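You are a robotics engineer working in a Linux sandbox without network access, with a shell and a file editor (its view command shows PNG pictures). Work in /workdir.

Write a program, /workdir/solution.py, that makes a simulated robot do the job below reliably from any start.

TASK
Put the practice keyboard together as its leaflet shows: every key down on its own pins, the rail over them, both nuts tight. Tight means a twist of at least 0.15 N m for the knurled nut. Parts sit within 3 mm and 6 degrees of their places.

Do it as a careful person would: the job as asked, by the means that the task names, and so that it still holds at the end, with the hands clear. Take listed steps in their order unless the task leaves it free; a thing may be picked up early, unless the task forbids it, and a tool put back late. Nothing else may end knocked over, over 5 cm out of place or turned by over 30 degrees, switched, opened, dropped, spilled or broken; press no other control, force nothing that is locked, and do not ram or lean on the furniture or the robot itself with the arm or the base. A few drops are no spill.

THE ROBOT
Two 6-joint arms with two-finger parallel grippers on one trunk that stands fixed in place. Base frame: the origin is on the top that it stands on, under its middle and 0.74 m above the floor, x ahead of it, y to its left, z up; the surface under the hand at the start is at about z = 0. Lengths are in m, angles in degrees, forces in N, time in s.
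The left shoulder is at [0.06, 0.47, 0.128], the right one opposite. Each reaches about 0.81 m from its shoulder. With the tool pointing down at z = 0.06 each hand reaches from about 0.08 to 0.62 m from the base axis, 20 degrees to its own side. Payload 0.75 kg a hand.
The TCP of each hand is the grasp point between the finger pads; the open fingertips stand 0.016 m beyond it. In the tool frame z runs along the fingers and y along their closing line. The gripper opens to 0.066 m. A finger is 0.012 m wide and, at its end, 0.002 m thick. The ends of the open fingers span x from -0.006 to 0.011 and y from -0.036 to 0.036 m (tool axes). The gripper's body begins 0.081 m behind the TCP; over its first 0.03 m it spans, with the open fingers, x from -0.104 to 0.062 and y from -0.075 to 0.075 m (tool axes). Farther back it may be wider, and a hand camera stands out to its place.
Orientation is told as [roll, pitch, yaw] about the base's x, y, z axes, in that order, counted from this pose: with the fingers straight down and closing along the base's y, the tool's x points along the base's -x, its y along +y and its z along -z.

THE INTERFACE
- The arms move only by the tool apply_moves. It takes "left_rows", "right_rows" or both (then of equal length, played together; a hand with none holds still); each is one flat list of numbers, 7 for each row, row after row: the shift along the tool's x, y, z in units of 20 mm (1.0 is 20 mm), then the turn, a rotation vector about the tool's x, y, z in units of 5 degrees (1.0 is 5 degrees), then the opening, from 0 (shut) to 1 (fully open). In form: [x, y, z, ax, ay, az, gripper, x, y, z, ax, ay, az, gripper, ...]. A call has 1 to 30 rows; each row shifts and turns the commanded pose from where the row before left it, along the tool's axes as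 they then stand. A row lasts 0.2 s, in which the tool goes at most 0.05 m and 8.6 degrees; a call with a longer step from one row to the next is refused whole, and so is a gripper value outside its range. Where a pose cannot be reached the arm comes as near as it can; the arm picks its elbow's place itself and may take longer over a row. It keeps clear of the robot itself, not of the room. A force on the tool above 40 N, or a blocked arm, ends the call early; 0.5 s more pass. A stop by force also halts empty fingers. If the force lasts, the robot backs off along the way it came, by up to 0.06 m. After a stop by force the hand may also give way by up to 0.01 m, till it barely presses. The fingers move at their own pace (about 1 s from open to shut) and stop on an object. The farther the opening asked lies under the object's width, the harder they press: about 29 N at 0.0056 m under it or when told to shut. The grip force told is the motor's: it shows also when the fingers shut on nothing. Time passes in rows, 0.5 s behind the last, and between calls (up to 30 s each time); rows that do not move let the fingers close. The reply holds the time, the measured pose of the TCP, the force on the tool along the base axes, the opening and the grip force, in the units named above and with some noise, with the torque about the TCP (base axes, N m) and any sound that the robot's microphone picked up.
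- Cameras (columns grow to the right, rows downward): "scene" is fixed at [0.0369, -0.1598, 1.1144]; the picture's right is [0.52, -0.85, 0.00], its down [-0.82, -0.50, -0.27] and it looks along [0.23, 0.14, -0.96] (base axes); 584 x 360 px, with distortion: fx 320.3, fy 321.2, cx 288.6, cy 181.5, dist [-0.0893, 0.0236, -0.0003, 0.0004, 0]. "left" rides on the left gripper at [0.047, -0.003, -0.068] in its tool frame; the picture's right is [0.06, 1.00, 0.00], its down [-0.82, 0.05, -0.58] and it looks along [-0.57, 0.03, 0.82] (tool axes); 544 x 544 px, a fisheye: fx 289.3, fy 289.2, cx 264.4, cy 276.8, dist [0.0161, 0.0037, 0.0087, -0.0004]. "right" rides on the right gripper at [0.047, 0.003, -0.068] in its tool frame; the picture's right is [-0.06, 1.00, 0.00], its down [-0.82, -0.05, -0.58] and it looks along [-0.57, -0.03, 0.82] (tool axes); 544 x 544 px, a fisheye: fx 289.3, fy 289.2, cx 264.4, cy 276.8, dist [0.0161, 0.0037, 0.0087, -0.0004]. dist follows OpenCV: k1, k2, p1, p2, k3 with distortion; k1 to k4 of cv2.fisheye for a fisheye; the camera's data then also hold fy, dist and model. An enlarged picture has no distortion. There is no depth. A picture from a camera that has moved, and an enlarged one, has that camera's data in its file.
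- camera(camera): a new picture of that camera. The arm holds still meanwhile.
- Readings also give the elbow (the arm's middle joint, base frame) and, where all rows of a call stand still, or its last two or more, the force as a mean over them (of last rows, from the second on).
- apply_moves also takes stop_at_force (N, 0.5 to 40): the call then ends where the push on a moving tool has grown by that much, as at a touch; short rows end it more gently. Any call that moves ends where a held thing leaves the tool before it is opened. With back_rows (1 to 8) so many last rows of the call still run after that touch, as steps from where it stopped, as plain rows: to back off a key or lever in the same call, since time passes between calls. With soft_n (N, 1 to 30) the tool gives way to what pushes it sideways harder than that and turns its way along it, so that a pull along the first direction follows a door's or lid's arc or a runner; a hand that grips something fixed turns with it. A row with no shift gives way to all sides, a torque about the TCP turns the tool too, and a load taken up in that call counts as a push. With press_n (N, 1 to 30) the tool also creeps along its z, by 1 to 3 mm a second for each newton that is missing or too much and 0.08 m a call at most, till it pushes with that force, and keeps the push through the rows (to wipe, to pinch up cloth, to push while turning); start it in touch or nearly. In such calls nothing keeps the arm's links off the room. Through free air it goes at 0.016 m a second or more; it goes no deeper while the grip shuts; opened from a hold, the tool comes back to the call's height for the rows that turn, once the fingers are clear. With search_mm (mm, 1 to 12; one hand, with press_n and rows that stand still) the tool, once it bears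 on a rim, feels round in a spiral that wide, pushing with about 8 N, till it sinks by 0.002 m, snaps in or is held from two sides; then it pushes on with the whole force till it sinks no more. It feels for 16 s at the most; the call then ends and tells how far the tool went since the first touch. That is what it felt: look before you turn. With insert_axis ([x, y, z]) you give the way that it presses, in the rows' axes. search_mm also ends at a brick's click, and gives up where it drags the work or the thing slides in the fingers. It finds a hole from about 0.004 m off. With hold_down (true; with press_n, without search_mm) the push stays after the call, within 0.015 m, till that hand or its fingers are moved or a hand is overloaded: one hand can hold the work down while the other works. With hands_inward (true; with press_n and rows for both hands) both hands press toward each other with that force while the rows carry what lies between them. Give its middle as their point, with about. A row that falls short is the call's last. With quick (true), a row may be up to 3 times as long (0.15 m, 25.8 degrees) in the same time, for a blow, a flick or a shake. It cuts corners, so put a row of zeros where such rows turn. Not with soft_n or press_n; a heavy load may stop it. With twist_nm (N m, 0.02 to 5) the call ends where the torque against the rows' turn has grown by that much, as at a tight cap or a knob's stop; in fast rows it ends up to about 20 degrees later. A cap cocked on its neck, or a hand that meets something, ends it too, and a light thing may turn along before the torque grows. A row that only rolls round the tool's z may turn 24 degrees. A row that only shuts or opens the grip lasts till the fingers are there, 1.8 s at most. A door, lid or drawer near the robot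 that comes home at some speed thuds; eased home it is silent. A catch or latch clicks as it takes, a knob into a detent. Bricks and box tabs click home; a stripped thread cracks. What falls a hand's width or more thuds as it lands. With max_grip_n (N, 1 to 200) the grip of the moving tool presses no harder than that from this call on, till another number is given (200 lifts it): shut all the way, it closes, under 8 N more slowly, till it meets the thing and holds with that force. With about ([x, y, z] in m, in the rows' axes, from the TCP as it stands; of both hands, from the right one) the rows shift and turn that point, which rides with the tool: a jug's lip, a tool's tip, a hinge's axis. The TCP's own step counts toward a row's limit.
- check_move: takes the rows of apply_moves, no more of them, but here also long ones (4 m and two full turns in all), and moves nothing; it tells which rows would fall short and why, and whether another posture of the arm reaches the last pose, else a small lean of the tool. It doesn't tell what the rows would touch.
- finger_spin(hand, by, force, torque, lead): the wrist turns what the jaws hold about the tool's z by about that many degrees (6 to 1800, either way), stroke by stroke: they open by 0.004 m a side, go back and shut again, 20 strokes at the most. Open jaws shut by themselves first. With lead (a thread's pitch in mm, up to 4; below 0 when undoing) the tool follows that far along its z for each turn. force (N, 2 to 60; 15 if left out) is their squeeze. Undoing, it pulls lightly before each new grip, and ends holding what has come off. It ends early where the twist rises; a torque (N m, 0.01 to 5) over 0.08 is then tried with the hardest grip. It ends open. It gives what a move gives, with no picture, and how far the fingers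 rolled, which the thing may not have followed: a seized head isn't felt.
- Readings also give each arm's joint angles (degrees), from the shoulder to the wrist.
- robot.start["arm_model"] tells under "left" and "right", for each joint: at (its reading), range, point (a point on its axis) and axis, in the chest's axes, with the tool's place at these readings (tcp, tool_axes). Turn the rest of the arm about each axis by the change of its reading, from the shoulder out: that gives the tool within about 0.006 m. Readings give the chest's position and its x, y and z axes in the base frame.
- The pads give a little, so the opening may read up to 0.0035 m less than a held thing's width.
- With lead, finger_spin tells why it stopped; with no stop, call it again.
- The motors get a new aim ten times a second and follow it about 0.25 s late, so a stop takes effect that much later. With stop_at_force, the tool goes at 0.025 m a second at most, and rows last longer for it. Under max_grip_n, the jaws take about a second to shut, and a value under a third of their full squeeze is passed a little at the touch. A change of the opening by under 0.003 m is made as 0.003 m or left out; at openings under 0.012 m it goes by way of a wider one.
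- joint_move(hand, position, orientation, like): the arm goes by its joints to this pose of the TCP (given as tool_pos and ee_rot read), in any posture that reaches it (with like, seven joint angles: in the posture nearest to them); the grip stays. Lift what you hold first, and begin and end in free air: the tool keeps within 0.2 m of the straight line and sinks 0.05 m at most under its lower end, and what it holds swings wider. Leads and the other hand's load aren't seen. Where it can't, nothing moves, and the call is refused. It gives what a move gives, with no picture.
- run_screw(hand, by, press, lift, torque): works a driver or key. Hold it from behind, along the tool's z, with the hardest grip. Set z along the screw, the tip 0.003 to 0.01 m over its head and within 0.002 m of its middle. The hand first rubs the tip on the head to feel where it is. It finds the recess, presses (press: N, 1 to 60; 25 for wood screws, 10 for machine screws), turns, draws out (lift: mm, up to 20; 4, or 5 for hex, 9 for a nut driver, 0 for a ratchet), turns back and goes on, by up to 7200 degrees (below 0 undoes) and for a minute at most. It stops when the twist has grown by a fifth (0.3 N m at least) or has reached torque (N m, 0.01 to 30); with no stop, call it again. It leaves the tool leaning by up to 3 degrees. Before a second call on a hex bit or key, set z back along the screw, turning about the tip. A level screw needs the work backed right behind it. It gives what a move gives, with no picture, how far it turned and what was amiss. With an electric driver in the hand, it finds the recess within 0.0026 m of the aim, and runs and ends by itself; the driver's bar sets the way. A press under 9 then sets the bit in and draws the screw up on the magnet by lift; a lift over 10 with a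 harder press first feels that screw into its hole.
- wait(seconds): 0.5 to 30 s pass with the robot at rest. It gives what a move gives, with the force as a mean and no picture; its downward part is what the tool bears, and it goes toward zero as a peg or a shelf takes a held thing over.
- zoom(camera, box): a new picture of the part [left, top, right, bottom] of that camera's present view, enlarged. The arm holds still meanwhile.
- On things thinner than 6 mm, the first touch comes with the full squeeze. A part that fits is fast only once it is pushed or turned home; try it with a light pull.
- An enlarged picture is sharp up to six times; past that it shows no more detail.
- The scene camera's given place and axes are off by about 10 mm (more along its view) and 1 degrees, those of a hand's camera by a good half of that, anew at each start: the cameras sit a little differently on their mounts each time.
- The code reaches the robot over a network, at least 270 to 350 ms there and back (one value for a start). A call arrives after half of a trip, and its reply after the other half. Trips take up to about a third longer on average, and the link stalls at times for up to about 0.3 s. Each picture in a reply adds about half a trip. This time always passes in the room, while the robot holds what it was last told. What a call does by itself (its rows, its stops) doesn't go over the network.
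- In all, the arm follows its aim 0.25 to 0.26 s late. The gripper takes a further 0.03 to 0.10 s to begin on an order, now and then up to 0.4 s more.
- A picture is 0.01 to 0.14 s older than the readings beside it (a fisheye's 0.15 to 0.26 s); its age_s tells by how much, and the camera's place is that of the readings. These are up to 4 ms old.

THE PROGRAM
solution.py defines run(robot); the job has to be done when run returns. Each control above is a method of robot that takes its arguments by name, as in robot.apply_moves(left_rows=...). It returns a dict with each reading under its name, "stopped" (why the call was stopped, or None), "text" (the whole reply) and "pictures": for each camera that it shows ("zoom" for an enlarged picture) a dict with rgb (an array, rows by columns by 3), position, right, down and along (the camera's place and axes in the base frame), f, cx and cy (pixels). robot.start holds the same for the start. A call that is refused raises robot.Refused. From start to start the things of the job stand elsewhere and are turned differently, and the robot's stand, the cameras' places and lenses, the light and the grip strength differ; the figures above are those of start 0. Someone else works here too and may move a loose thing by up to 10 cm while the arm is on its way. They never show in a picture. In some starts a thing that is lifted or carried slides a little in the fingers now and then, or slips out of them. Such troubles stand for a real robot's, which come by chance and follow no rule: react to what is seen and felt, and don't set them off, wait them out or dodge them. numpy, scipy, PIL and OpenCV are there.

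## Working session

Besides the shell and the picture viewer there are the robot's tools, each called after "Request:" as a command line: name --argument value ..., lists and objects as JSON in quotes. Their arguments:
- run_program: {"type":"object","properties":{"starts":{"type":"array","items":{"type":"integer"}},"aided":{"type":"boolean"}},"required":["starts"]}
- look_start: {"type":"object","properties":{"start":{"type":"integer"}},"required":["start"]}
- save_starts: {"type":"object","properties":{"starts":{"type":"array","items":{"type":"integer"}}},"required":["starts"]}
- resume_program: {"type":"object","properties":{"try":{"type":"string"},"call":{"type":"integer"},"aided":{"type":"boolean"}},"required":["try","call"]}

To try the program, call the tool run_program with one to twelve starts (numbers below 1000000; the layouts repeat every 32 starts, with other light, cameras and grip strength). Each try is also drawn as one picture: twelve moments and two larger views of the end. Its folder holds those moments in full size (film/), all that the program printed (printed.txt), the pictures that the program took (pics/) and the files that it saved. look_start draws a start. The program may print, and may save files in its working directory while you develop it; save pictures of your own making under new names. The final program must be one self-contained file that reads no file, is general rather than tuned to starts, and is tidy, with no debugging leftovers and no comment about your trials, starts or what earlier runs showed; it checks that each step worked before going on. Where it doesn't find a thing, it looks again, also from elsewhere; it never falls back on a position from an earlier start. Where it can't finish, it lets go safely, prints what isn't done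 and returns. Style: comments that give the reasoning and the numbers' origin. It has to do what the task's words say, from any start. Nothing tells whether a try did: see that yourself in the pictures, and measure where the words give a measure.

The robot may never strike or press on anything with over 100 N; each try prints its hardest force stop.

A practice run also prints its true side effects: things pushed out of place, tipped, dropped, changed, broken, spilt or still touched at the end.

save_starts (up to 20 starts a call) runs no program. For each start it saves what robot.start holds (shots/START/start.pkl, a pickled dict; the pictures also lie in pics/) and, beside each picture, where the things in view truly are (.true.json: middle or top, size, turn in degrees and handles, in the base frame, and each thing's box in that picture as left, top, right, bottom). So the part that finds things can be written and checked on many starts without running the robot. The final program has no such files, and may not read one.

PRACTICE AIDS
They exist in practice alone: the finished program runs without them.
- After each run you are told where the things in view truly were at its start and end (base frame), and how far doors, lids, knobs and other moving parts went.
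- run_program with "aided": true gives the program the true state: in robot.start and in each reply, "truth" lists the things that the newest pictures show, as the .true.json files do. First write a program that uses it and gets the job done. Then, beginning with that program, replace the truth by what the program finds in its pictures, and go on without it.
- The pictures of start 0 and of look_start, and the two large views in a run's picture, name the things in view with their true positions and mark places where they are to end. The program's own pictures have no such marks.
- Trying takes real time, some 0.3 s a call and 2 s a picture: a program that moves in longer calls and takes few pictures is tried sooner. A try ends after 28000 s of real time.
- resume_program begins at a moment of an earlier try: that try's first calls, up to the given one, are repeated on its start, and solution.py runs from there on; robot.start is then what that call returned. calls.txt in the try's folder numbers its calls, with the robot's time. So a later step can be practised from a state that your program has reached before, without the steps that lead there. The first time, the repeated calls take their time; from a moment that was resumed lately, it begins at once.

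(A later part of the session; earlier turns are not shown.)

View /workdir/pics/m.png

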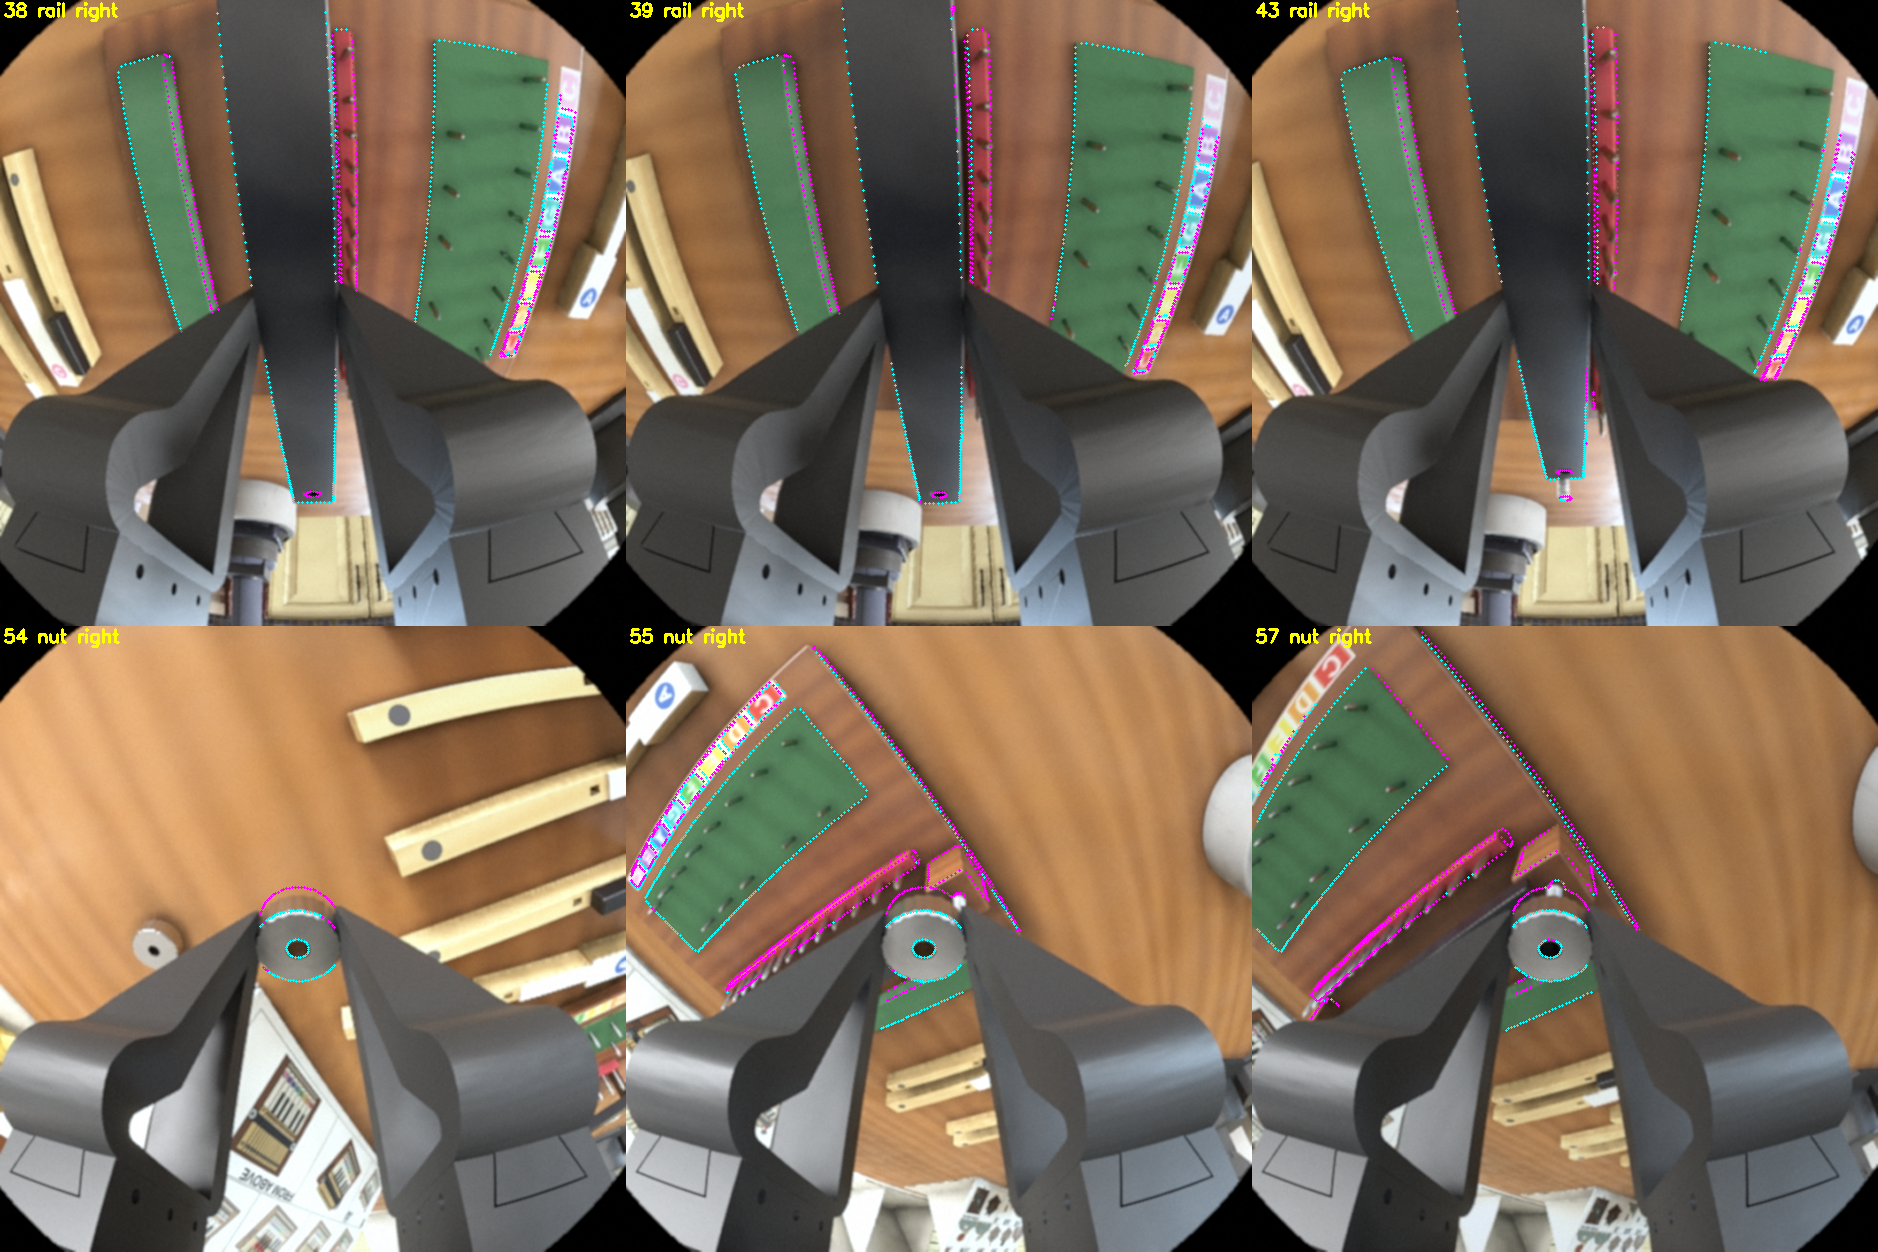

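```bash
cd /workdir && ls -la . src dev && wc -l src/* && cat src/1_geometry.py src/2_vision.py
```

```text
.:
total 88
drwxr-xr-x  8 agent agent  4096 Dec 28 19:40 .
drwxr-xr-x 22 root  root   4096 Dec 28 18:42 ..
drwxr-xr-x  2 agent agent  4096 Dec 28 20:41 dev
drwxr-xr-x  2 agent agent  4096 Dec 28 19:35 pics
drwxr-xr-x 29 agent agent  4096 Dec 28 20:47 runs
drwxr-xr-x 34 agent agent  4096 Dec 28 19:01 shots
-rw-r--r--  1 agent agent 54953 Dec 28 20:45 solution.py
drwxr-xr-x  2 agent agent  4096 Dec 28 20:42 src
drwxr-xr-x  3 agent agent  4096 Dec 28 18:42 start0

dev:
total 532
drwxr-xr-x 2 agent agent   4096 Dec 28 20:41 .
drwxr-xr-x 8 agent agent   4096 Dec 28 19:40 ..
-rw-r--r-- 1 agent agent   2189 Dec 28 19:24 a1.py
-rw-r--r-- 1 agent agent    626 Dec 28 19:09 ba0.pkl
-rw-r--r-- 1 agent agent   3178 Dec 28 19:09 ba0.py
-rw-r--r-- 1 agent agent   1302 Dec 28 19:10 ba1.py
-rw-r--r-- 1 agent agent   5713 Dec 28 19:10 ba2.pkl
-rw-r--r-- 1 agent agent    805 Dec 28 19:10 ba2.py
-rw-r--r-- 1 agent agent   5689 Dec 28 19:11 ba3.pkl
-rw-r--r-- 1 agent agent   1481 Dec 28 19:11 ba3.py
-rw-r--r-- 1 agent agent   2721 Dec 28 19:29 ba4.py
-rw-r--r-- 1 agent agent   2402 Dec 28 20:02 ba5.py
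-rw-r--r-- 1 agent agent   2982 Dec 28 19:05 base0.py
-rw-r--r-- 1 agent agent 379327 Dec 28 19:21 cal0.pkl
-rw-r--r-- 1 agent agent   4615 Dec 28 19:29 geo.py
-rw-r--r-- 1 agent agent   3565 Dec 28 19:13 k1.py
-rw-r--r-- 1 agent agent   1671 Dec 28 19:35 lay.py
-rw-r--r-- 1 agent agent   3763 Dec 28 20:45 lib.py
-rw-r--r-- 1 agent agent    782 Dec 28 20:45 m1.py
-rwxr-xr-x 1 agent agent    127 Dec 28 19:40 mk.sh
-rw-r--r-- 1 agent agent    870 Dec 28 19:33 p1.py
-rw-r--r-- 1 agent agent   1623 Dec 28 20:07 q1.py
-rw-r--r-- 1 agent agent    695 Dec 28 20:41 q2.py
-rw-r--r-- 1 agent agent    414 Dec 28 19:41 s1.py
-rw-r--r-- 1 agent agent    992 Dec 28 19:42 s2.py
-rw-r--r-- 1 agent agent    970 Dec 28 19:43 s3.py
-rw-r--r-- 1 agent agent    355 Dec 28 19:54 s4.py
-rw-r--r-- 1 agent agent    587 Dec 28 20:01 s5.py
-rw-r--r-- 1 agent agent    619 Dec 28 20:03 s6.py
-rw-r--r-- 1 agent agent    864 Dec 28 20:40 show.py
-rw-r--r-- 1 agent agent   1151 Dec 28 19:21 t1.py
-rw-r--r-- 1 agent agent   1773 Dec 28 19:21 t2.py
-rw-r--r-- 1 agent agent    725 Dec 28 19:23 t3.py
-rw-r--r-- 1 agent agent    725 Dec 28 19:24 t4.py
-rw-r--r-- 1 agent agent    624 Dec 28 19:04 tile.py
-rw-r--r-- 1 agent agent   7254 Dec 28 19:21 v1.py
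-rw-r--r-- 1 agent agent   3561 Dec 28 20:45 x1.py

src:
total 72
drwxr-xr-x 2 agent agent  4096 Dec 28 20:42 .
drwxr-xr-x 8 agent agent  4096 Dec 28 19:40 ..
-rw-r--r-- 1 agent agent  3222 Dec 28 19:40 1_geometry.py
-rw-r--r-- 1 agent agent 14136 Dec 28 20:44 2_vision.py
-rw-r--r-- 1 agent agent  7112 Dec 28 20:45 3_arm.py
-rw-r--r-- 1 agent agent  5396 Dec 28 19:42 4_map.py
-rw-r--r-- 1 agent agent  1467 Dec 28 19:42 5_cal.py
-rw-r--r-- 1 agent agent  3994 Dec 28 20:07 6_room.py
-rw-r--r-- 1 agent agent  6296 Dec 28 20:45 7_plan.py
-rw-r--r-- 1 agent agent  8961 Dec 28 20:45 8_job.py
   96 src/1_geometry.py
  256 src/2_vision.py
  138 src/3_arm.py
  102 src/4_map.py
   29 src/5_cal.py
   71 src/6_room.py
  126 src/7_plan.py
  185 src/8_job.py
 1003 total
"""Puts the practice keyboard together: 13 keys, the rail, two nuts.

Lengths are in mm and angles in degrees throughout; a pose is a 4x4 matrix.
"""
import cv2
import numpy as np
from scipy.optimize import least_squares, linear_sum_assignment
from scipy.spatial.transform import Rotation

RAD = np.pi / 180


# ---------------------------------------------------------------- poses

def shift(x=0., y=0., z=0.):
    T = np.eye(4)
    T[:3, 3] = x, y, z
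    return T


def turn(axis, deg):
    i, j = {'x': (1, 2), 'y': (2, 0), 'z': (0, 1)}[axis]
    T = np.eye(4)
    T[i, i] = T[j, j] = np.cos(deg * RAD)
    T[j, i] = np.sin(deg * RAD)
    T[i, j] = -T[j, i]
    return T


def inv(T):
    U = np.eye(4)
    U[:3, :3] = T[:3, :3].T
    U[:3, 3] = -T[:3, :3].T @ T[:3, 3]
    return U


def nudge(v):
    """The pose with shift v[:3] and rotation vector v[3:]."""
    T = shift(*v[:3])
    T[:3, :3] = cv2.Rodrigues(np.asarray(v[3:], float) * RAD)[0]
    return T


def gap(A, B):
    """Shift and rotation vector that lead from pose A to pose B, in A's axes."""
    T = inv(A) @ B
    return np.r_[T[:3, 3], Rotation.from_matrix(T[:3, :3]).as_rotvec() / RAD]


def moved(T, points):
    return np.asarray(points, float) @ T[:3, :3].T + T[:3, 3]


def yaw_of(T):
    return np.arctan2(T[1, 0], T[0, 0]) / RAD


def flat(x, y, yaw, z=0.):
    return shift(x, y, z) @ turn('z', yaw)


def tool_pose(place, yaw=0., pitch=0., roll=0.):
    """Tool pose as the robot tells it: all angles zero is fingers straight down."""
    return flat(*place[:2], yaw, place[2]) @ turn('y', pitch) @ turn('x', roll) @ turn('y', 180)


# ---------------------------------------------------------------- kinematics
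# Link sizes and joint ranges are those of robot.start["arm_model"]. The joints are
# waist, shoulder, elbow, forearm roll, wrist pitch and wrist roll.

SIGN = {'left': 1, 'right': -1}
SHOULDER = {side: np.array([60, 470 * s, 128.1]) for side, s in SIGN.items()}
ELBOW_AHEAD, UPPER_ARM, FOREARM, HAND = 59.55, 300., 300., 199.7


def forward(side, q):
    return (shift(*SHOULDER[side]) @ turn('z', q[0]) @ turn('y', q[1]) @ shift(ELBOW_AHEAD, 0, UPPER_ARM)
            @ turn('y', q[2] - 90) @ shift(FOREARM) @ turn('x', q[3]) @ turn('y', q[4]) @ shift(HAND)
            @ turn('x', q[5]) @ turn('y', 90))


def inverse(side, T):
    """Joint angles with elbow up and wrist bent down, or None beyond the arm's length."""
    wrist = T[:3, 3] - HAND * T[:3, 2] - SHOULDER[side]
    far, upper = np.linalg.norm(wrist), np.hypot(ELBOW_AHEAD, UPPER_ARM)
    if far >= upper + FOREARM:
        return None
    lean = np.arctan2(ELBOW_AHEAD, UPPER_ARM) / RAD
    waist = np.arctan2(wrist[1], wrist[0]) / RAD
    shoulder = (np.arctan2(np.hypot(*wrist[:2]), wrist[2])
                - np.arccos((upper**2 + far**2 - FOREARM**2) / (2 * upper * far))) / RAD - lean
    elbow = 180 - np.arccos((upper**2 + FOREARM**2 - far**2) / (2 * upper * FOREARM)) / RAD + lean
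    M = inv(turn('z', waist) @ turn('y', shoulder + elbow - 90)) @ T @ turn('y', -90)
    return np.array([waist, shoulder, elbow, np.arctan2(M[1, 0], -M[2, 0]) / RAD,
                     np.arccos(np.clip(M[0, 0], -1, 1)) / RAD, np.arctan2(M[0, 1], M[0, 2]) / RAD])


# ---------------------------------------------------------------- models of the parts
# Sizes are measured on the kit. Colours are its usual RGB; only their ratios are used.

COLOUR = dict(table=(205, 135, 78), plate=(175, 110, 70), felt=(85, 135, 80), cloth=(170, 58, 62),
              wood=(245, 220, 150), ivory=(255, 255, 245), ebony=(58, 50, 47), lead=(150, 140, 135),
              steel=(215, 210, 205), hole=(60, 35, 20), unknown=(np.nan,) * 3,
              red=(245, 85, 75), orange=(255, 165, 75), yellow=(255, 235, 90), green=(115, 205, 85),
              teal=(70, 200, 180), blue=(85, 135, 220), purple=(185, 100, 200), pink=(255, 190, 210))
NOTES = ['red', 'orange', 'yellow', 'green', 'teal', 'blue', 'purple', 'pink']


def box(colour, x, y, z):
    return colour, (x, y, z), False


def disc(colour, x, y, radius, z):
    return colour, ((x - radius, x + radius), (y - radius, y + radius), z), True


def about(middle, width):
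    return middle - width / 2, middle + width / 2


class Shape:
    """Boxes and upright discs, with points and directions sampled along their edges."""

    def __init__(self, parts, step=2.5):
        self.parts = parts
        self.colour = np.array([COLOUR[part[0]] for part in parts], float)
        self.box = np.array([part[1] for part in parts], float)
        self.round = np.array([part[2] for part in parts])
        self.bounds = np.array([self.box[..., 0].min(0), self.box[..., 1].max(0)])
        points, tangents = [], []
        for span, is_round in zip(self.box, self.round):
            size = span[:, 1] - span[:, 0]
            levels = span[2][int(size[2] < 2):]     # a thin layer has one outline only
            if is_round:
                a = np.linspace(0, 2 * np.pi, int(5 * size[0] / step) + 4, endpoint=False)
                rim = span[:2].mean(1) + size[0] / 2 * np.c_[np.cos(a), np.sin(a)]
                points += [np.c_[rim, z + 0 * a] for z in levels]
                tangents += [np.c_[-np.sin(a), np.cos(a), 0 * a]] * len(levels)
                continue
            for axis in np.flatnonzero(size >= 3):
                along = np.linspace(*span[axis], max(2, int(size[axis] / step)) + 2)[1:-1]
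                lines = [span[0], span[1], levels]
                lines[axis] = along
                points.append(np.stack(np.meshgrid(*lines), -1).reshape(-1, 3))
                tangents.append(np.tile(np.eye(3)[axis], (len(points[-1]), 1)))
        self.points, self.tangents = np.vstack(points), np.vstack(tangents)

    def parts_at(self, T):
        """The boxes and discs after a shift and any number of quarter turns."""
        return [(colour, np.sort(moved(T, np.transpose(span)), axis=0).T, is_round)
                for colour, span, is_round in self.parts]

    def distance(self, points):
        """How far each point is from the shape."""
        beyond = np.maximum(self.box[..., 0] - points[..., None, :], points[..., None, :] - self.box[..., 1])
        return np.linalg.norm(np.maximum(beyond, 0), axis=-1).min(-1)

    def cast(self, origin, rays):
        """Depth and colour where the rays first meet the shape. Light comes from above, so sides are darker."""
        with np.errstate(all='ignore'):
            t = (self.box - origin[:, None]).astype(np.float32) / rays[:, None, :, None].astype(np.float32)
            near, far = np.minimum(t[..., 0], t[..., 1]), np.maximum(t[..., 0], t[..., 1])
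            enter, leave = near.max(2), far.min(2)
            spans = self.box[self.round]
            centre, radius = spans[:, :2].mean(2) - origin[:2], (spans[:, 0, 1] - spans[:, 0, 0]) / 2
            square = (rays[:, :2]**2).sum(1)[:, None]
            middle = rays[:, :2] @ centre.T / square
            half = np.sqrt(middle**2 - ((centre**2).sum(1) - radius**2) / square)
            enter[:, self.round] = np.maximum(enter[:, self.round], middle - half)
            leave[:, self.round] = np.minimum(leave[:, self.round], middle + half)
            enter = np.where((enter < leave) & (enter > 0), enter, np.inf)
        first = np.arange(len(rays)), enter.argmin(1)
        shade = np.where(enter[first] > near[first][:, 2], 0.65, 1)
        return enter[first], self.colour[first[1]] * shade[:, None]


# The bed's frame: origin under its middle, x to the player's right, y from the front to the back.
PLATE, STUD_X, STUD_Y, POST_TOP, STUD_TOP = 12., 108., 31.3, 47., 74.
PIN_Y, PIN_TOP, KEY_SEAT = 9.3, 46.3, 24.
HEAD_X = dict(zip(NOTES, -82.25 + 23.5 * np.arange(8)))
PIN_X = dict(zip(NOTES, (-86.95, -58.75, -30.55, -16.79, 10.07, 36.93, 63.79, 82.25)))
SHARP_X = (-72.85, -44.65, -3.36, 23.5, 50.36)
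TAIL_WIDTH = dict(zip(NOTES, (13, 13, 13, 12.3, 12.3, 12.3, 12.3, 22.4)))

TABLE = Shape([box('table', (-2000, 2000), (-2000, 2000), (-20, 0))], step=1000)
BED = Shape([box('plate', (-120, 120), (-119, 119), (0, PLATE)),
             box('ivory', (-94, 94), (-117, -104), (PLATE, PLATE + 0.1)),
             box('felt', (-95, 95), (-95, -32.8), (PLATE, PLATE + 1)),
             box('cloth', (-95, 95), about(PIN_Y, 7.8), (PLATE, 23)),
             box('felt', (-95, 95), (84.5, 107), (PLATE, 22.6))]
            + [box('plate', about(x, 20.5), about(STUD_Y, 25), (PLATE, POST_TOP)) for x in (-STUD_X, STUD_X)]
            + [disc('steel', x, STUD_Y, 3, (POST_TOP, STUD_TOP)) for x in (-STUD_X, STUD_X)]
            + [box(note, about(HEAD_X[note], 20), (-115.8, -105.1), (PLATE, PLATE + 0.2)) for note in NOTES])


def white_key(note):
    """A key's frame lies like the bed's, with its origin at the lower end of the balance hole."""
    x = HEAD_X[note] - PIN_X[note]
    head, tail = about(x, 22.4 + GLARE), about(0, TAIL_WIDTH[note] + GLARE)
    return Shape([box('wood', tail, (-62.4, 99.5), (0, 17.9)), box('wood', head, (-111.5, -62.4), (0, 17.9)),
                  box('ivory', tail, (-62.4, -8.2), (16.5, 18)), box('ivory', head, (-111.5, -62.4), (16.5, 18)),
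                  disc(note, x, -94.6, 7.9, (18, 18.1)), disc('lead', 0, 84.5, 4.3, (18, 18.1)), HOLE])


GLARE = 0.3     # pale things look this much wider than they are
HOLE = box('hole', (-2.2, 2.2), (-3.5, 2.2), (18, 18.1))
SHAPES = {note: white_key(note) for note in NOTES}
SHAPES['sharp'] = Shape([box('wood', about(0, 11.5 + GLARE), (-60, 100), (0, 18)),
                         box('ebony', about(0, 9.6), (-60, -8.1), (18, 28)), disc('lead', 0, 85, 3.8, (18, 18.1)), HOLE])
SHAPES['rail'] = Shape([box('ebony', (-11, 11), (-120, 120), (0, 12))]
                       + [disc('hole', 0, y, 3.85, (12, 12.1)) for y in (-STUD_X, STUD_X)])
SHAPES['nut'] = Shape([disc('steel', 0, 0, 12.5, (0, 14)), disc('hole', 0, 0, 3.2, (14, 14.1))], step=1.5)


def fingers(opening):
    """The fingers in the tool's frame, as steps that widen, and draw apart, toward the gripper's body."""
    steps = [((-6, 7), (0, 4), (6, 16)), ((-8, 10), (0, 9), (-6, 6)), ((-10, 13), (1, 14), (-18, -6)),
             ((-12, 17), (2.5, 20), (-32, -18)), ((-14, 20), (4, 24), (-46, -32)), ((-16, 16), (6, 60), (-80, -46)),
             ((16, 28), (11, 60), (-80, -46))]
    return Shape([box('unknown', x, sorted(s * (opening / 2 + np.array(y))), z) for x, y, z in steps for s in (-1, 1)]
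                 + [box('unknown', (-104, 30), (-75, 75), (-111, -75))], step=20)


# ---------------------------------------------------------------- pictures

class View:
    """A fisheye or enlarged picture with the camera's pose, and the fingers that stand in its way."""

    def __init__(self, picture, pose, tool, opening):
        self.rgb = np.asarray(picture['rgb'], np.float32)
        self.size = np.array(self.rgb.shape[1::-1])
        self.focal = np.array([picture['f'], picture.get('fy', picture['f'])])
        self.centre = np.array([picture['cx'], picture['cy']])
        self.fisheye = picture['dist'] if picture.get('model') == 'fisheye' else None
        self.pose, self.tool, self.fingers = pose, tool, fingers(opening)

    def bend(self, angle):
        return angle * np.polyval(np.r_[self.fisheye[::-1], 1], angle**2)

    def project(self, points):
        X = moved(inv(self.pose), points)
        if self.fisheye is None:
            return self.centre + self.focal * X[..., :2] / np.maximum(X[..., 2:], 1e-3)
        r = np.linalg.norm(X[..., :2], axis=-1, keepdims=True) + 1e-9
        return self.centre + self.focal * X[..., :2] / r * self.bend(np.minimum(np.arctan2(r, X[..., 2:]), 1.6))

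    def rays(self, pixels):
        m = (pixels - self.centre) / self.focal
        r = np.linalg.norm(m, axis=1, keepdims=True) + 1e-9
        angles = np.linspace(0, 1.6, 400)
        angle = np.arctan(r) if self.fisheye is None else np.interp(r, self.bend(angles), angles)
        return np.c_[m / r * np.sin(angle), np.cos(angle)] @ self.pose[:3, :3].T

    def inside(self, pixels, margin=4):
        ok = ((pixels >= margin) & (pixels <= self.size - 1 - margin)).all(-1)
        # The fisheye's corners are black beyond a circle of 300 pixels.
        return ok if self.fisheye is None else ok & (np.linalg.norm(pixels - self.centre, axis=-1) < 300 - margin)

    def at(self, pixels):
        pixels = pixels.astype(np.float32)
        return cv2.remap(self.rgb, pixels[..., 0], pixels[..., 1], cv2.INTER_LINEAR, borderMode=cv2.BORDER_REPLICATE)

    def expect(self, scene, pixels):
        """Depth and colour that a list of (shape, pose) would give at these pixels."""
        rays = self.rays(pixels)
        depth, colour = np.full(len(rays), np.inf), np.full((len(rays), 3), np.nan)
        for shape, T in scene + [(self.fingers, self.tool)]:
            origin, turned = moved(inv(T), self.pose[:3, 3]), rays @ T[:3, :3]
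            with np.errstate(all='ignore'):     # only rays that meet the shape's bounding box are worth casting
                t = (shape.bounds - origin)[:, None] / turned
            near = np.flatnonzero(np.maximum(np.minimum(*t).max(1), 0) < np.minimum(np.maximum(*t).min(1), depth))
            if len(near):
                d, c = shape.cast(origin, turned[near])
                nearer = d < depth[near]
                depth[near[nearer]], colour[near[nearer]] = d[nearer], c[nearer]
        return depth, colour


def contrast(a, b):
    """Relative colour step from b to a. Brightness counts for a third only, as shadows change it."""
    step = 2 * (a - b) / (a + b + 20)
    return step - 0.65 * step.mean(-1, keepdims=True)


def find_edges(view, shape, T, others, reach):
    """For each visible edge point, the four best colour steps within reach across the edge."""
    points = moved(T, shape.points)
    pixels = view.project(points)
    distance = np.linalg.norm(points - view.pose[:3, 3], axis=1)
    scene = [(shape, T)] + others + [(TABLE, np.eye(4))]
    index = np.flatnonzero(view.inside(pixels))
    index = index[view.expect(scene, pixels[index])[0] > distance[index] - 0.8]
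    points, pixels, scale = points[index], pixels[index], view.focal[0] / distance[index]
    tangent = view.project(points + shape.tangents[index] @ T[:3, :3].T) - pixels
    length = np.linalg.norm(tangent, axis=1)
    tangent /= length[:, None] + 1e-9
    normal = tangent[:, ::-1] * [1, -1]
    wanted = contrast(view.expect(scene, pixels + 1.5 * normal)[1], view.expect(scene, pixels - 1.5 * normal)[1])
    strength = np.linalg.norm(wanted, axis=1)
    usable = (strength > 0.15) & (length > 0.3 * scale)
    if usable.sum() < 8:
        return None
    index, pixels, tangent, normal, wanted, strength, scale = (
        a[usable] for a in (index, pixels, tangent, normal, wanted, strength, scale))

    span = int(np.clip(reach * np.median(scale), 3, 60))
    across = np.arange(-span - 3, span + 3.01, 0.5)
    line = pixels[:, None] + across[:, None] * normal[:, None]
    profile = sum(view.at(line + k * tangent[:, None]) for k in (-1.5, -0.5, 0.5, 1.5)) / 4
    seen = contrast(profile[:, 11:-1], profile[:, 1:-11])
    alike = (seen * wanted[:, None]).sum(2) / strength[:, None]
    cosine = alike / (np.linalg.norm(seen, axis=2) + 0.02)
    score = np.clip(1.5 * alike / strength[:, None], 0, 1) * np.clip((cosine - 0.5) / 0.35, 0, 1)
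    # The edge lies where the slope peaks; a parabola through three samples places it between them.
    slope = np.linalg.norm(profile[:, 7:-3] - profile[:, 3:-7], axis=2)
    a, b, c = slope[:, :-2], slope[:, 1:-1], slope[:, 2:]
    score *= (b >= a) & (b > c) & view.inside(line[:, 6:-6], 2)
    offset = across[6:-6] + 0.25 * np.clip((a - c) / np.minimum(a - 2 * b + c, -1e-6), -1, 1)
    best = np.argsort(-score * np.exp(-0.3 * (offset / span)**2), axis=1)[:, :4]
    return (shape.points[index], pixels, normal, scale,
            np.take_along_axis(offset, best, 1), np.take_along_axis(score, best, 1))


def fit(view, shape, guess, spread, others=(), reaches=(8, 3, 1.2)):
    """Lays a shape's edges on the picture's, starting from a guess with six standard deviations.

    Returns the pose, the share of the edges that were found, and the pose's information matrix.
    """
    T, prior = guess, np.diag(1 / np.square(spread, dtype=float))
    for reach in reaches:
        edges = find_edges(view, shape, T, list(others), reach)
        if edges is None:
            return guess, 0., prior
        points, pixels, normal, scale, offset, score = edges

        def across(U):
            return ((view.project(moved(U, points)) - pixels) * normal).sum(1)

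        for blur in np.geomspace(reach / 2, reach / 5, 6):
            now = across(T)
            J = np.stack([(across(T @ nudge(d)) - now) / 0.02 for d in 0.02 * np.eye(6)], 1)
            sigma = np.hypot(blur * scale, 0.6)
            miss = offset - now[:, None]
            vote = score * np.exp(-0.5 * (miss / sigma[:, None])**2)
            found = vote.sum(1)
            # Neighbouring points share their errors, so six of them count as one.
            weight = found / (found + 0.15) / sigma**2 / 6
            information = prior + J.T @ (J * weight[:, None])
            pull = J.T @ (weight * (vote * miss).sum(1) / (found + 1e-9)) - prior @ gap(guess, T)
            T = T @ nudge(np.linalg.solve(information, pull))
    return T, np.mean(found > 0.3), information
```

```bash
cd /workdir && cat src/3_arm.py src/4_map.py src/5_cal.py
```

```text
# ---------------------------------------------------------------- one arm

# The cameras' places on the grippers as the robot gives them.
MOUNT = {'left': nudge([47, -2.74, -68.1, -28.09, -26.46, 83.63]),
         'right': nudge([47, 2.74, -68.1, -26.88, -28.54, 90.21])}
WIDE = 66.
SIDEWAYS = np.array([True, False, False, True, False, True])    # joints that rest while the tool goes straight down
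STICK = np.array([0.08, 0.1, 0.1, 0.2, 0.1, 0.25])              # a joint doesn't follow smaller changes
CLOSE = np.array([0.07, 0.3, 0.45, 0.15, 0.4, 0.22])            # sideways, each of these is worth half a millimetre
EASE = (0.5, 0.2, 0.05, 0.)
LAG_LIMITS = [-0.8, -2.5, -1.2, -1.2, -1.4, -1.], [0.8, 1.2, 2., 1.2, 1., 1.]


class Arm:
    """Moves one arm and takes its pictures, with the errors of its joints and camera taken out."""

    def __init__(self, robot, side):
        self.robot, self.side = robot, side
        self.errors = np.zeros(15)      # six joint offsets, the camera's mount, the arm's base
        self.opening = WIDE
        # How far each joint trails its command when it moves down (first row) or up.
        self.lag = np.array([[-0.1, -1.0, -0.1, -0.2, -0.4, -0.25], [0.1, 0.2, 0.5, 0.2, 0.1, 0.25]])
        self.note(robot.start)
        self.command = self.q
        # The place given with a picture differs from the readings by a fixed shift.
        self.picture_shift = (1000 * np.array(robot.start['pictures'][side]['position'])
                              - (forward(side, self.q) @ MOUNT[side])[:3, 3])

    def note(self, reply):
        self.reply = reply
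        roll, pitch, yaw = reply[self.side + '_ee_rot']
        self.q = inverse(self.side, tool_pose(1000 * np.array(reply[self.side + '_tool_pos']), yaw, pitch, roll))
        self.width = 1000 * reply[self.side + '_opening']

    def true_tool(self, q, errors):
        return shift(*errors[12:]) @ forward(self.side, q + errors[:6])

    def true_camera(self, q, errors):
        return self.true_tool(q, errors) @ MOUNT[self.side] @ nudge(errors[6:12])

    @property
    def tool(self):
        return self.true_tool(self.q, self.errors)

    def joints_for(self, T):
        q = inverse(self.side, shift(*-self.errors[12:]) @ T)
        return None if q is None else q - self.errors[:6]

    def play(self, commands, **options):
        """Runs through a list of commanded joint angles. False if the robot stopped early."""
        rows = []
        for q in commands:
            step = gap(forward(self.side, self.command), forward(self.side, q))
            # A row may go 50 mm and 8.6 degrees, and is given in units of 20 mm and 5 degrees.
            count = int(max(np.linalg.norm(step[:3]) / 40, np.linalg.norm(step[3:]) / 7)) + 1
            for part in np.linspace(self.command, q, count + 1)[1:]:
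                step = gap(forward(self.side, self.command), forward(self.side, part))
                rows += [*(step[:3] / 20).tolist(), *(step[3:] / 5).tolist(), self.opening / WIDE]
                self.command = part
        for first in range(0, len(rows), 7 * 30):
            self.note(self.robot.apply_moves(**{self.side + '_rows': rows[first:first + 7 * 30]}, **options))
            if self.reply['stopped']:
                self.command = self.q
                return False
        return True

    def follow(self, path, **options):
        """Goes through a list of joint angles, each joint's command leading by its lag."""
        commands, rest, lead = [], self.q, self.command - self.q
        way, run = np.zeros(6), np.zeros(6)
        for q in path:
            step = q - rest
            moving = (abs(step) > STICK) | (step * way > 0)
            run = np.where(moving, step + run * (step * way > 0), run)
            way, rest = np.sign(run), np.where(moving, q, rest)
            lead = np.where(moving, self.lag[(way > 0).astype(int), np.arange(6)], lead)
            commands.append(rest + lead)
        if not self.play(commands, **options):
            return False
        # What a joint is still short of after a real move, it gets as more lead the next time it goes that way.
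        real = abs(run) > 0.4
        self.lag[(way > 0).astype(int)[real], real] += 0.4 * np.clip(rest - self.q, -1, 1)[real]
        self.lag = np.clip(self.lag, *LAG_LIMITS)
        return True

    def line(self, q, T, pace=30.):
        """Joint angles along a straight way from q to T. The tool turns as the joints do, so within their range."""
        start, goal = self.true_tool(q, self.errors), self.joints_for(T)
        count = int(max(np.linalg.norm(T[:3, 3] - start[:3, 3]) / pace, abs(goal - q).max() / 5)) + 1
        path = []
        for share in np.arange(1, count + 1) / count:
            U = self.true_tool(q + share * (goal - q), self.errors)
            U[:3, 3] = start[:3, 3] + share * (T[:3, 3] - start[:3, 3])
            between = self.joints_for(U)
            path.append(q + share * (goal - q) if between is None else between)
        return path

    def go(self, T, pace=30., first=()):
        """A straight move, after the joint angles in first. It ends gently, so the joints stop where they should."""
        path = [self.q, *first]
        *path, goal = path + self.line(path[-1], T, pace)
        return self.follow(path[1:] + [goal + s * (path[-1] - goal) for s in EASE])

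    def settle(self, T, slack=1., tries=6):
        """Comes down to T afresh until all joints are close to it; small corrections would only stick and slip."""
        goal = self.joints_for(T)
        back = self.joints_for(shift(z=8) @ T) - goal + SIDEWAYS * 0.7
        for _ in range(tries):
            off = abs(self.q - goal) > slack * CLOSE
            if not (off.any() and self.follow([np.where(off | ~SIDEWAYS, goal + s * back, self.q)
                                               for s in (1, 1, *EASE)])):
                break

    def anchor(self):
        """Makes the commanded pose known again after the robot has changed it by itself."""
        T = forward(self.side, self.q)
        angles = Rotation.from_matrix((T @ turn('y', 180))[:3, :3]).as_euler('xyz', degrees=True)
        self.command = self.q
        self.note(self.robot.joint_move(hand=self.side, position=(T[:3, 3] / 1000).tolist(),
                                        orientation=angles.tolist()))

    def grip(self, opening, **options):
        self.opening = opening
        self.play([self.command], **options)

    def view(self, picture):
        """The joints creep after a move, so their angles are taken from the picture's own place."""
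        given = shift(*(1000 * np.array(picture['position']) - self.picture_shift))
        given[:3, :3] = Rotation.from_matrix(np.c_[picture['right'], picture['down'], picture['along']]).as_matrix()
        q = inverse(self.side, given @ inv(MOUNT[self.side]))
        view = View(picture, self.true_camera(q, self.errors), self.true_tool(q, self.errors), self.width)
        view.arm, view.q = self, q
        return view

    def look(self):
        return self.view(self.robot.camera(camera=self.side)['pictures'][self.side])


# ---------------------------------------------------------------- finding things from above

CELL = 2.
GRID = np.stack(np.meshgrid(np.arange(0, 760, CELL), np.arange(-800, 800, CELL), indexing='ij'), -1)


def table_colour(view):
    """The brown that fills most of a picture. Colours are taken relative to it, which cancels the light."""
    r, g, b = (pixels := view.rgb[::4, ::4].reshape(-1, 3)).T
    brown = pixels[(g > 0.52 * r) & (g < 0.82 * r) & (b < 0.8 * g) & (r > 70)]
    return np.percentile(brown, 60, axis=0) if len(brown) > 200 else np.array(COLOUR['table'], float)


def from_above(view, height):
    """The picture laid on a level plane, and how steeply it sees each cell (0: not at all)."""
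    points = np.dstack([GRID, np.full(GRID.shape[:2], height)])
    pixels = view.project(points)
    coarse = np.stack(np.meshgrid(*[np.arange(2., n, 4) for n in view.size]), -1)
    hidden = np.isfinite(view.expect([], coarse.reshape(-1, 2))[0]).reshape(coarse.shape[:2])
    hidden = cv2.dilate(hidden.astype(np.uint8), np.ones((5, 5)))
    hidden = cv2.remap(hidden, *(pixels / 4).astype(np.float32).transpose(2, 0, 1), cv2.INTER_NEAREST)
    rays = view.pose[:3, 3] - points
    steep = rays[..., 2] / np.linalg.norm(rays, axis=2)
    return view.at(pixels) / table_colour(view), steep * (view.inside(pixels) & (hidden == 0) & (steep > 0.4))


def mosaic(views, height):
    """Each cell from the view that sees it most steeply; unseen cells pass for bare table."""
    image, best = np.ones(GRID.shape[:2] + (3,), np.float32), np.zeros(GRID.shape[:2])
    for view in views:
        colours, steep = from_above(view, height)
        better = steep > best
        image[better], best[better] = colours[better], steep[better]
    return image


def materials(image):
    """How much each cell looks like each material, from 0 to 1. The limits lie halfway between the COLOURs."""
    red, green, blue = np.log(image + 0.02).transpose(2, 0, 1)

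    def over(value, limit, soft):
        return 0.5 + 0.5 * np.tanh((value - limit) / soft)

    light = over(green - red, 0.14, 0.06) * over(green, 0.1, 0.12)
    pale = over(blue - red, 0.5, 0.15)
    dark = over(-green, 0.35, 0.2) * over(blue - red, 0.3, 0.15)
    white = light * over(blue - green, 0.3, 0.12)
    felt, cloth = over(green - red, 0.6, 0.15), over(red - green, 0.25, 0.15)
    return {'light': light, 'white': white, 'wood': light - white, 'dark': dark, 'felt': felt, 'cloth': cloth,
            'steel': pale * (1 - dark) * (1 - felt), 'not light': 1 - light, 'not dark': 1 - dark,
            'not felt': 1 - felt, 'not pale': 1 - pale, 'not white': 1 - white}


def patch(xs, y0, y1):
    return np.array([(x, y) for x in xs for y in np.linspace(y0, y1, 7)])


def ring(radius):
    a = np.arange(12) * np.pi / 6
    return radius * np.c_[np.cos(a), np.sin(a)]


# What must be seen where, in each thing's own frame. The first entry is the point that the search starts from.
PATTERNS = {
    'bed': [('felt', patch([0], -64, -64)), ('felt', patch([-80, -40, 0, 40, 80], -85, -43)),
            ('felt', patch([-70, 0, 70], 91, 101)), ('not felt', patch([-112, 112], -85, -43)),
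            ('not felt', patch([-70, 70], -20, 60)), ('not felt', patch([-70, 70], -125, -112))],
    'white': [('white', patch([0], -72, -72)), ('white', patch([0], -80, -20)), ('wood', patch([0], 10, 70)),
              ('light', patch([-3, 3], -60, 95)), ('not light', patch([-15, 15], -40, 90)),
              ('not white', patch([0], -6, 6)[[3]] + [0, -94.5]), ('not light', patch([0], -122, -117))],
    'sharp': [('dark', patch([0], -35, -35)), ('dark', patch([0], -53, -17)), ('wood', patch([-2, 2], 8, 75)),
              ('not dark', patch([-16, 16], -55, -15)), ('not light', patch([-11, 11], 10, 90)),
              ('not dark', patch([0], -80, -72))],
    'rail': [('dark', patch([0], 0, 0)), ('dark', patch([-6, 0, 6], -115, -70)), ('dark', patch([-6, 0, 6], 70, 115)),
             ('dark', patch([-6, 0, 6], -60, 60)), ('not dark', patch([-24, 24], -110, 110)),
             ('not dark', patch([0], -138, -127)), ('not dark', patch([0], 127, 138))],
    'nut': [('steel', patch([8], 0, 0)), ('steel', ring(6.5)), ('steel', ring(9.5)), ('not pale', ring(20)),
            ('not light', ring(20))]}


def spot(maps, pattern, stride=1):
    """Places that fit a pattern, best first, as (score, x, y, yaw). One missing feature spoils the score."""
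    (material, anchor), *probes = pattern
    seeds = np.argwhere(maps[material][::stride, ::stride] > 0.5) * stride
    scores = np.ones((120, len(seeds)))
    for turned, score in enumerate(scores):
        R = turn('z', 3 * turned)[:2, :2]
        alive = np.arange(len(seeds))
        for material, points in probes:
            cells = seeds[alive, None] + np.rint((points - anchor[0]) @ R.T / CELL).astype(int)
            cells = np.clip(cells, 0, np.array(GRID.shape[:2]) - 1)
            score[alive] *= maps[material][cells[..., 0], cells[..., 1]].mean(1)
            alive = alive[score[alive] > 0.1]
    found = []
    for i in np.argsort(-scores.max(0, initial=0)):
        score, yaw = scores[:, i].max(), 3. * scores[:, i].argmax()
        place = GRID[tuple(seeds[i])] - turn('z', yaw)[:2, :2] @ anchor[0]
        if score > 0.1 and all(np.hypot(*(place - other[1:3])) > 22 for other in found):
            found.append((score, *place, yaw))
    return found


# ---------------------------------------------------------------- calibration

# Standard deviations of Arm.errors, after the sizes that the robot's description gives for them.
ERROR_SPREAD = np.array([2, 0.5, 0.5, 3, 3, 3, 6, 6, 6, 0.7, 0.7, 0.7, 1, 1, 1])


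def calibrate(sightings, bed):
    """Sets the arms' errors so that all sightings agree on one level bed, and returns its pose.

    A sighting is a view, the bed's pose in that camera's frame, and that pose's information matrix.
    """
    arms = list(dict.fromkeys(view.arm for view, _, _ in sightings))
    floor = np.diag(np.square([0.3, 0.3, 0.3, 0.15, 0.15, 0.15]))    # what the joint model leaves over
    weights = [np.linalg.cholesky(np.linalg.inv(np.linalg.inv(H) + floor)).T for _, _, H in sightings]

    def misfit(x):
        errors = dict(zip(arms, x[3:].reshape(-1, 15)))
        rows = [W @ gap(view.arm.true_camera(view.q, errors[view.arm]) @ seen, flat(*x[:3]))
                for (view, seen, _), W in zip(sightings, weights)]
        # A sighting that is far off counts less and less, as it is likely a wrong fit.
        rows = [row / (1 + row @ row / 25)**0.25 for row in rows]
        return np.concatenate(rows + [e / ERROR_SPREAD for e in errors.values()])

    x = least_squares(misfit, np.concatenate([bed[:2, 3], [yaw_of(bed)]] + [arm.errors for arm in arms])).x
    for arm, errors in zip(arms, x[3:].reshape(-1, 15)):
        arm.errors = errors
    return flat(*x[:3])
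```

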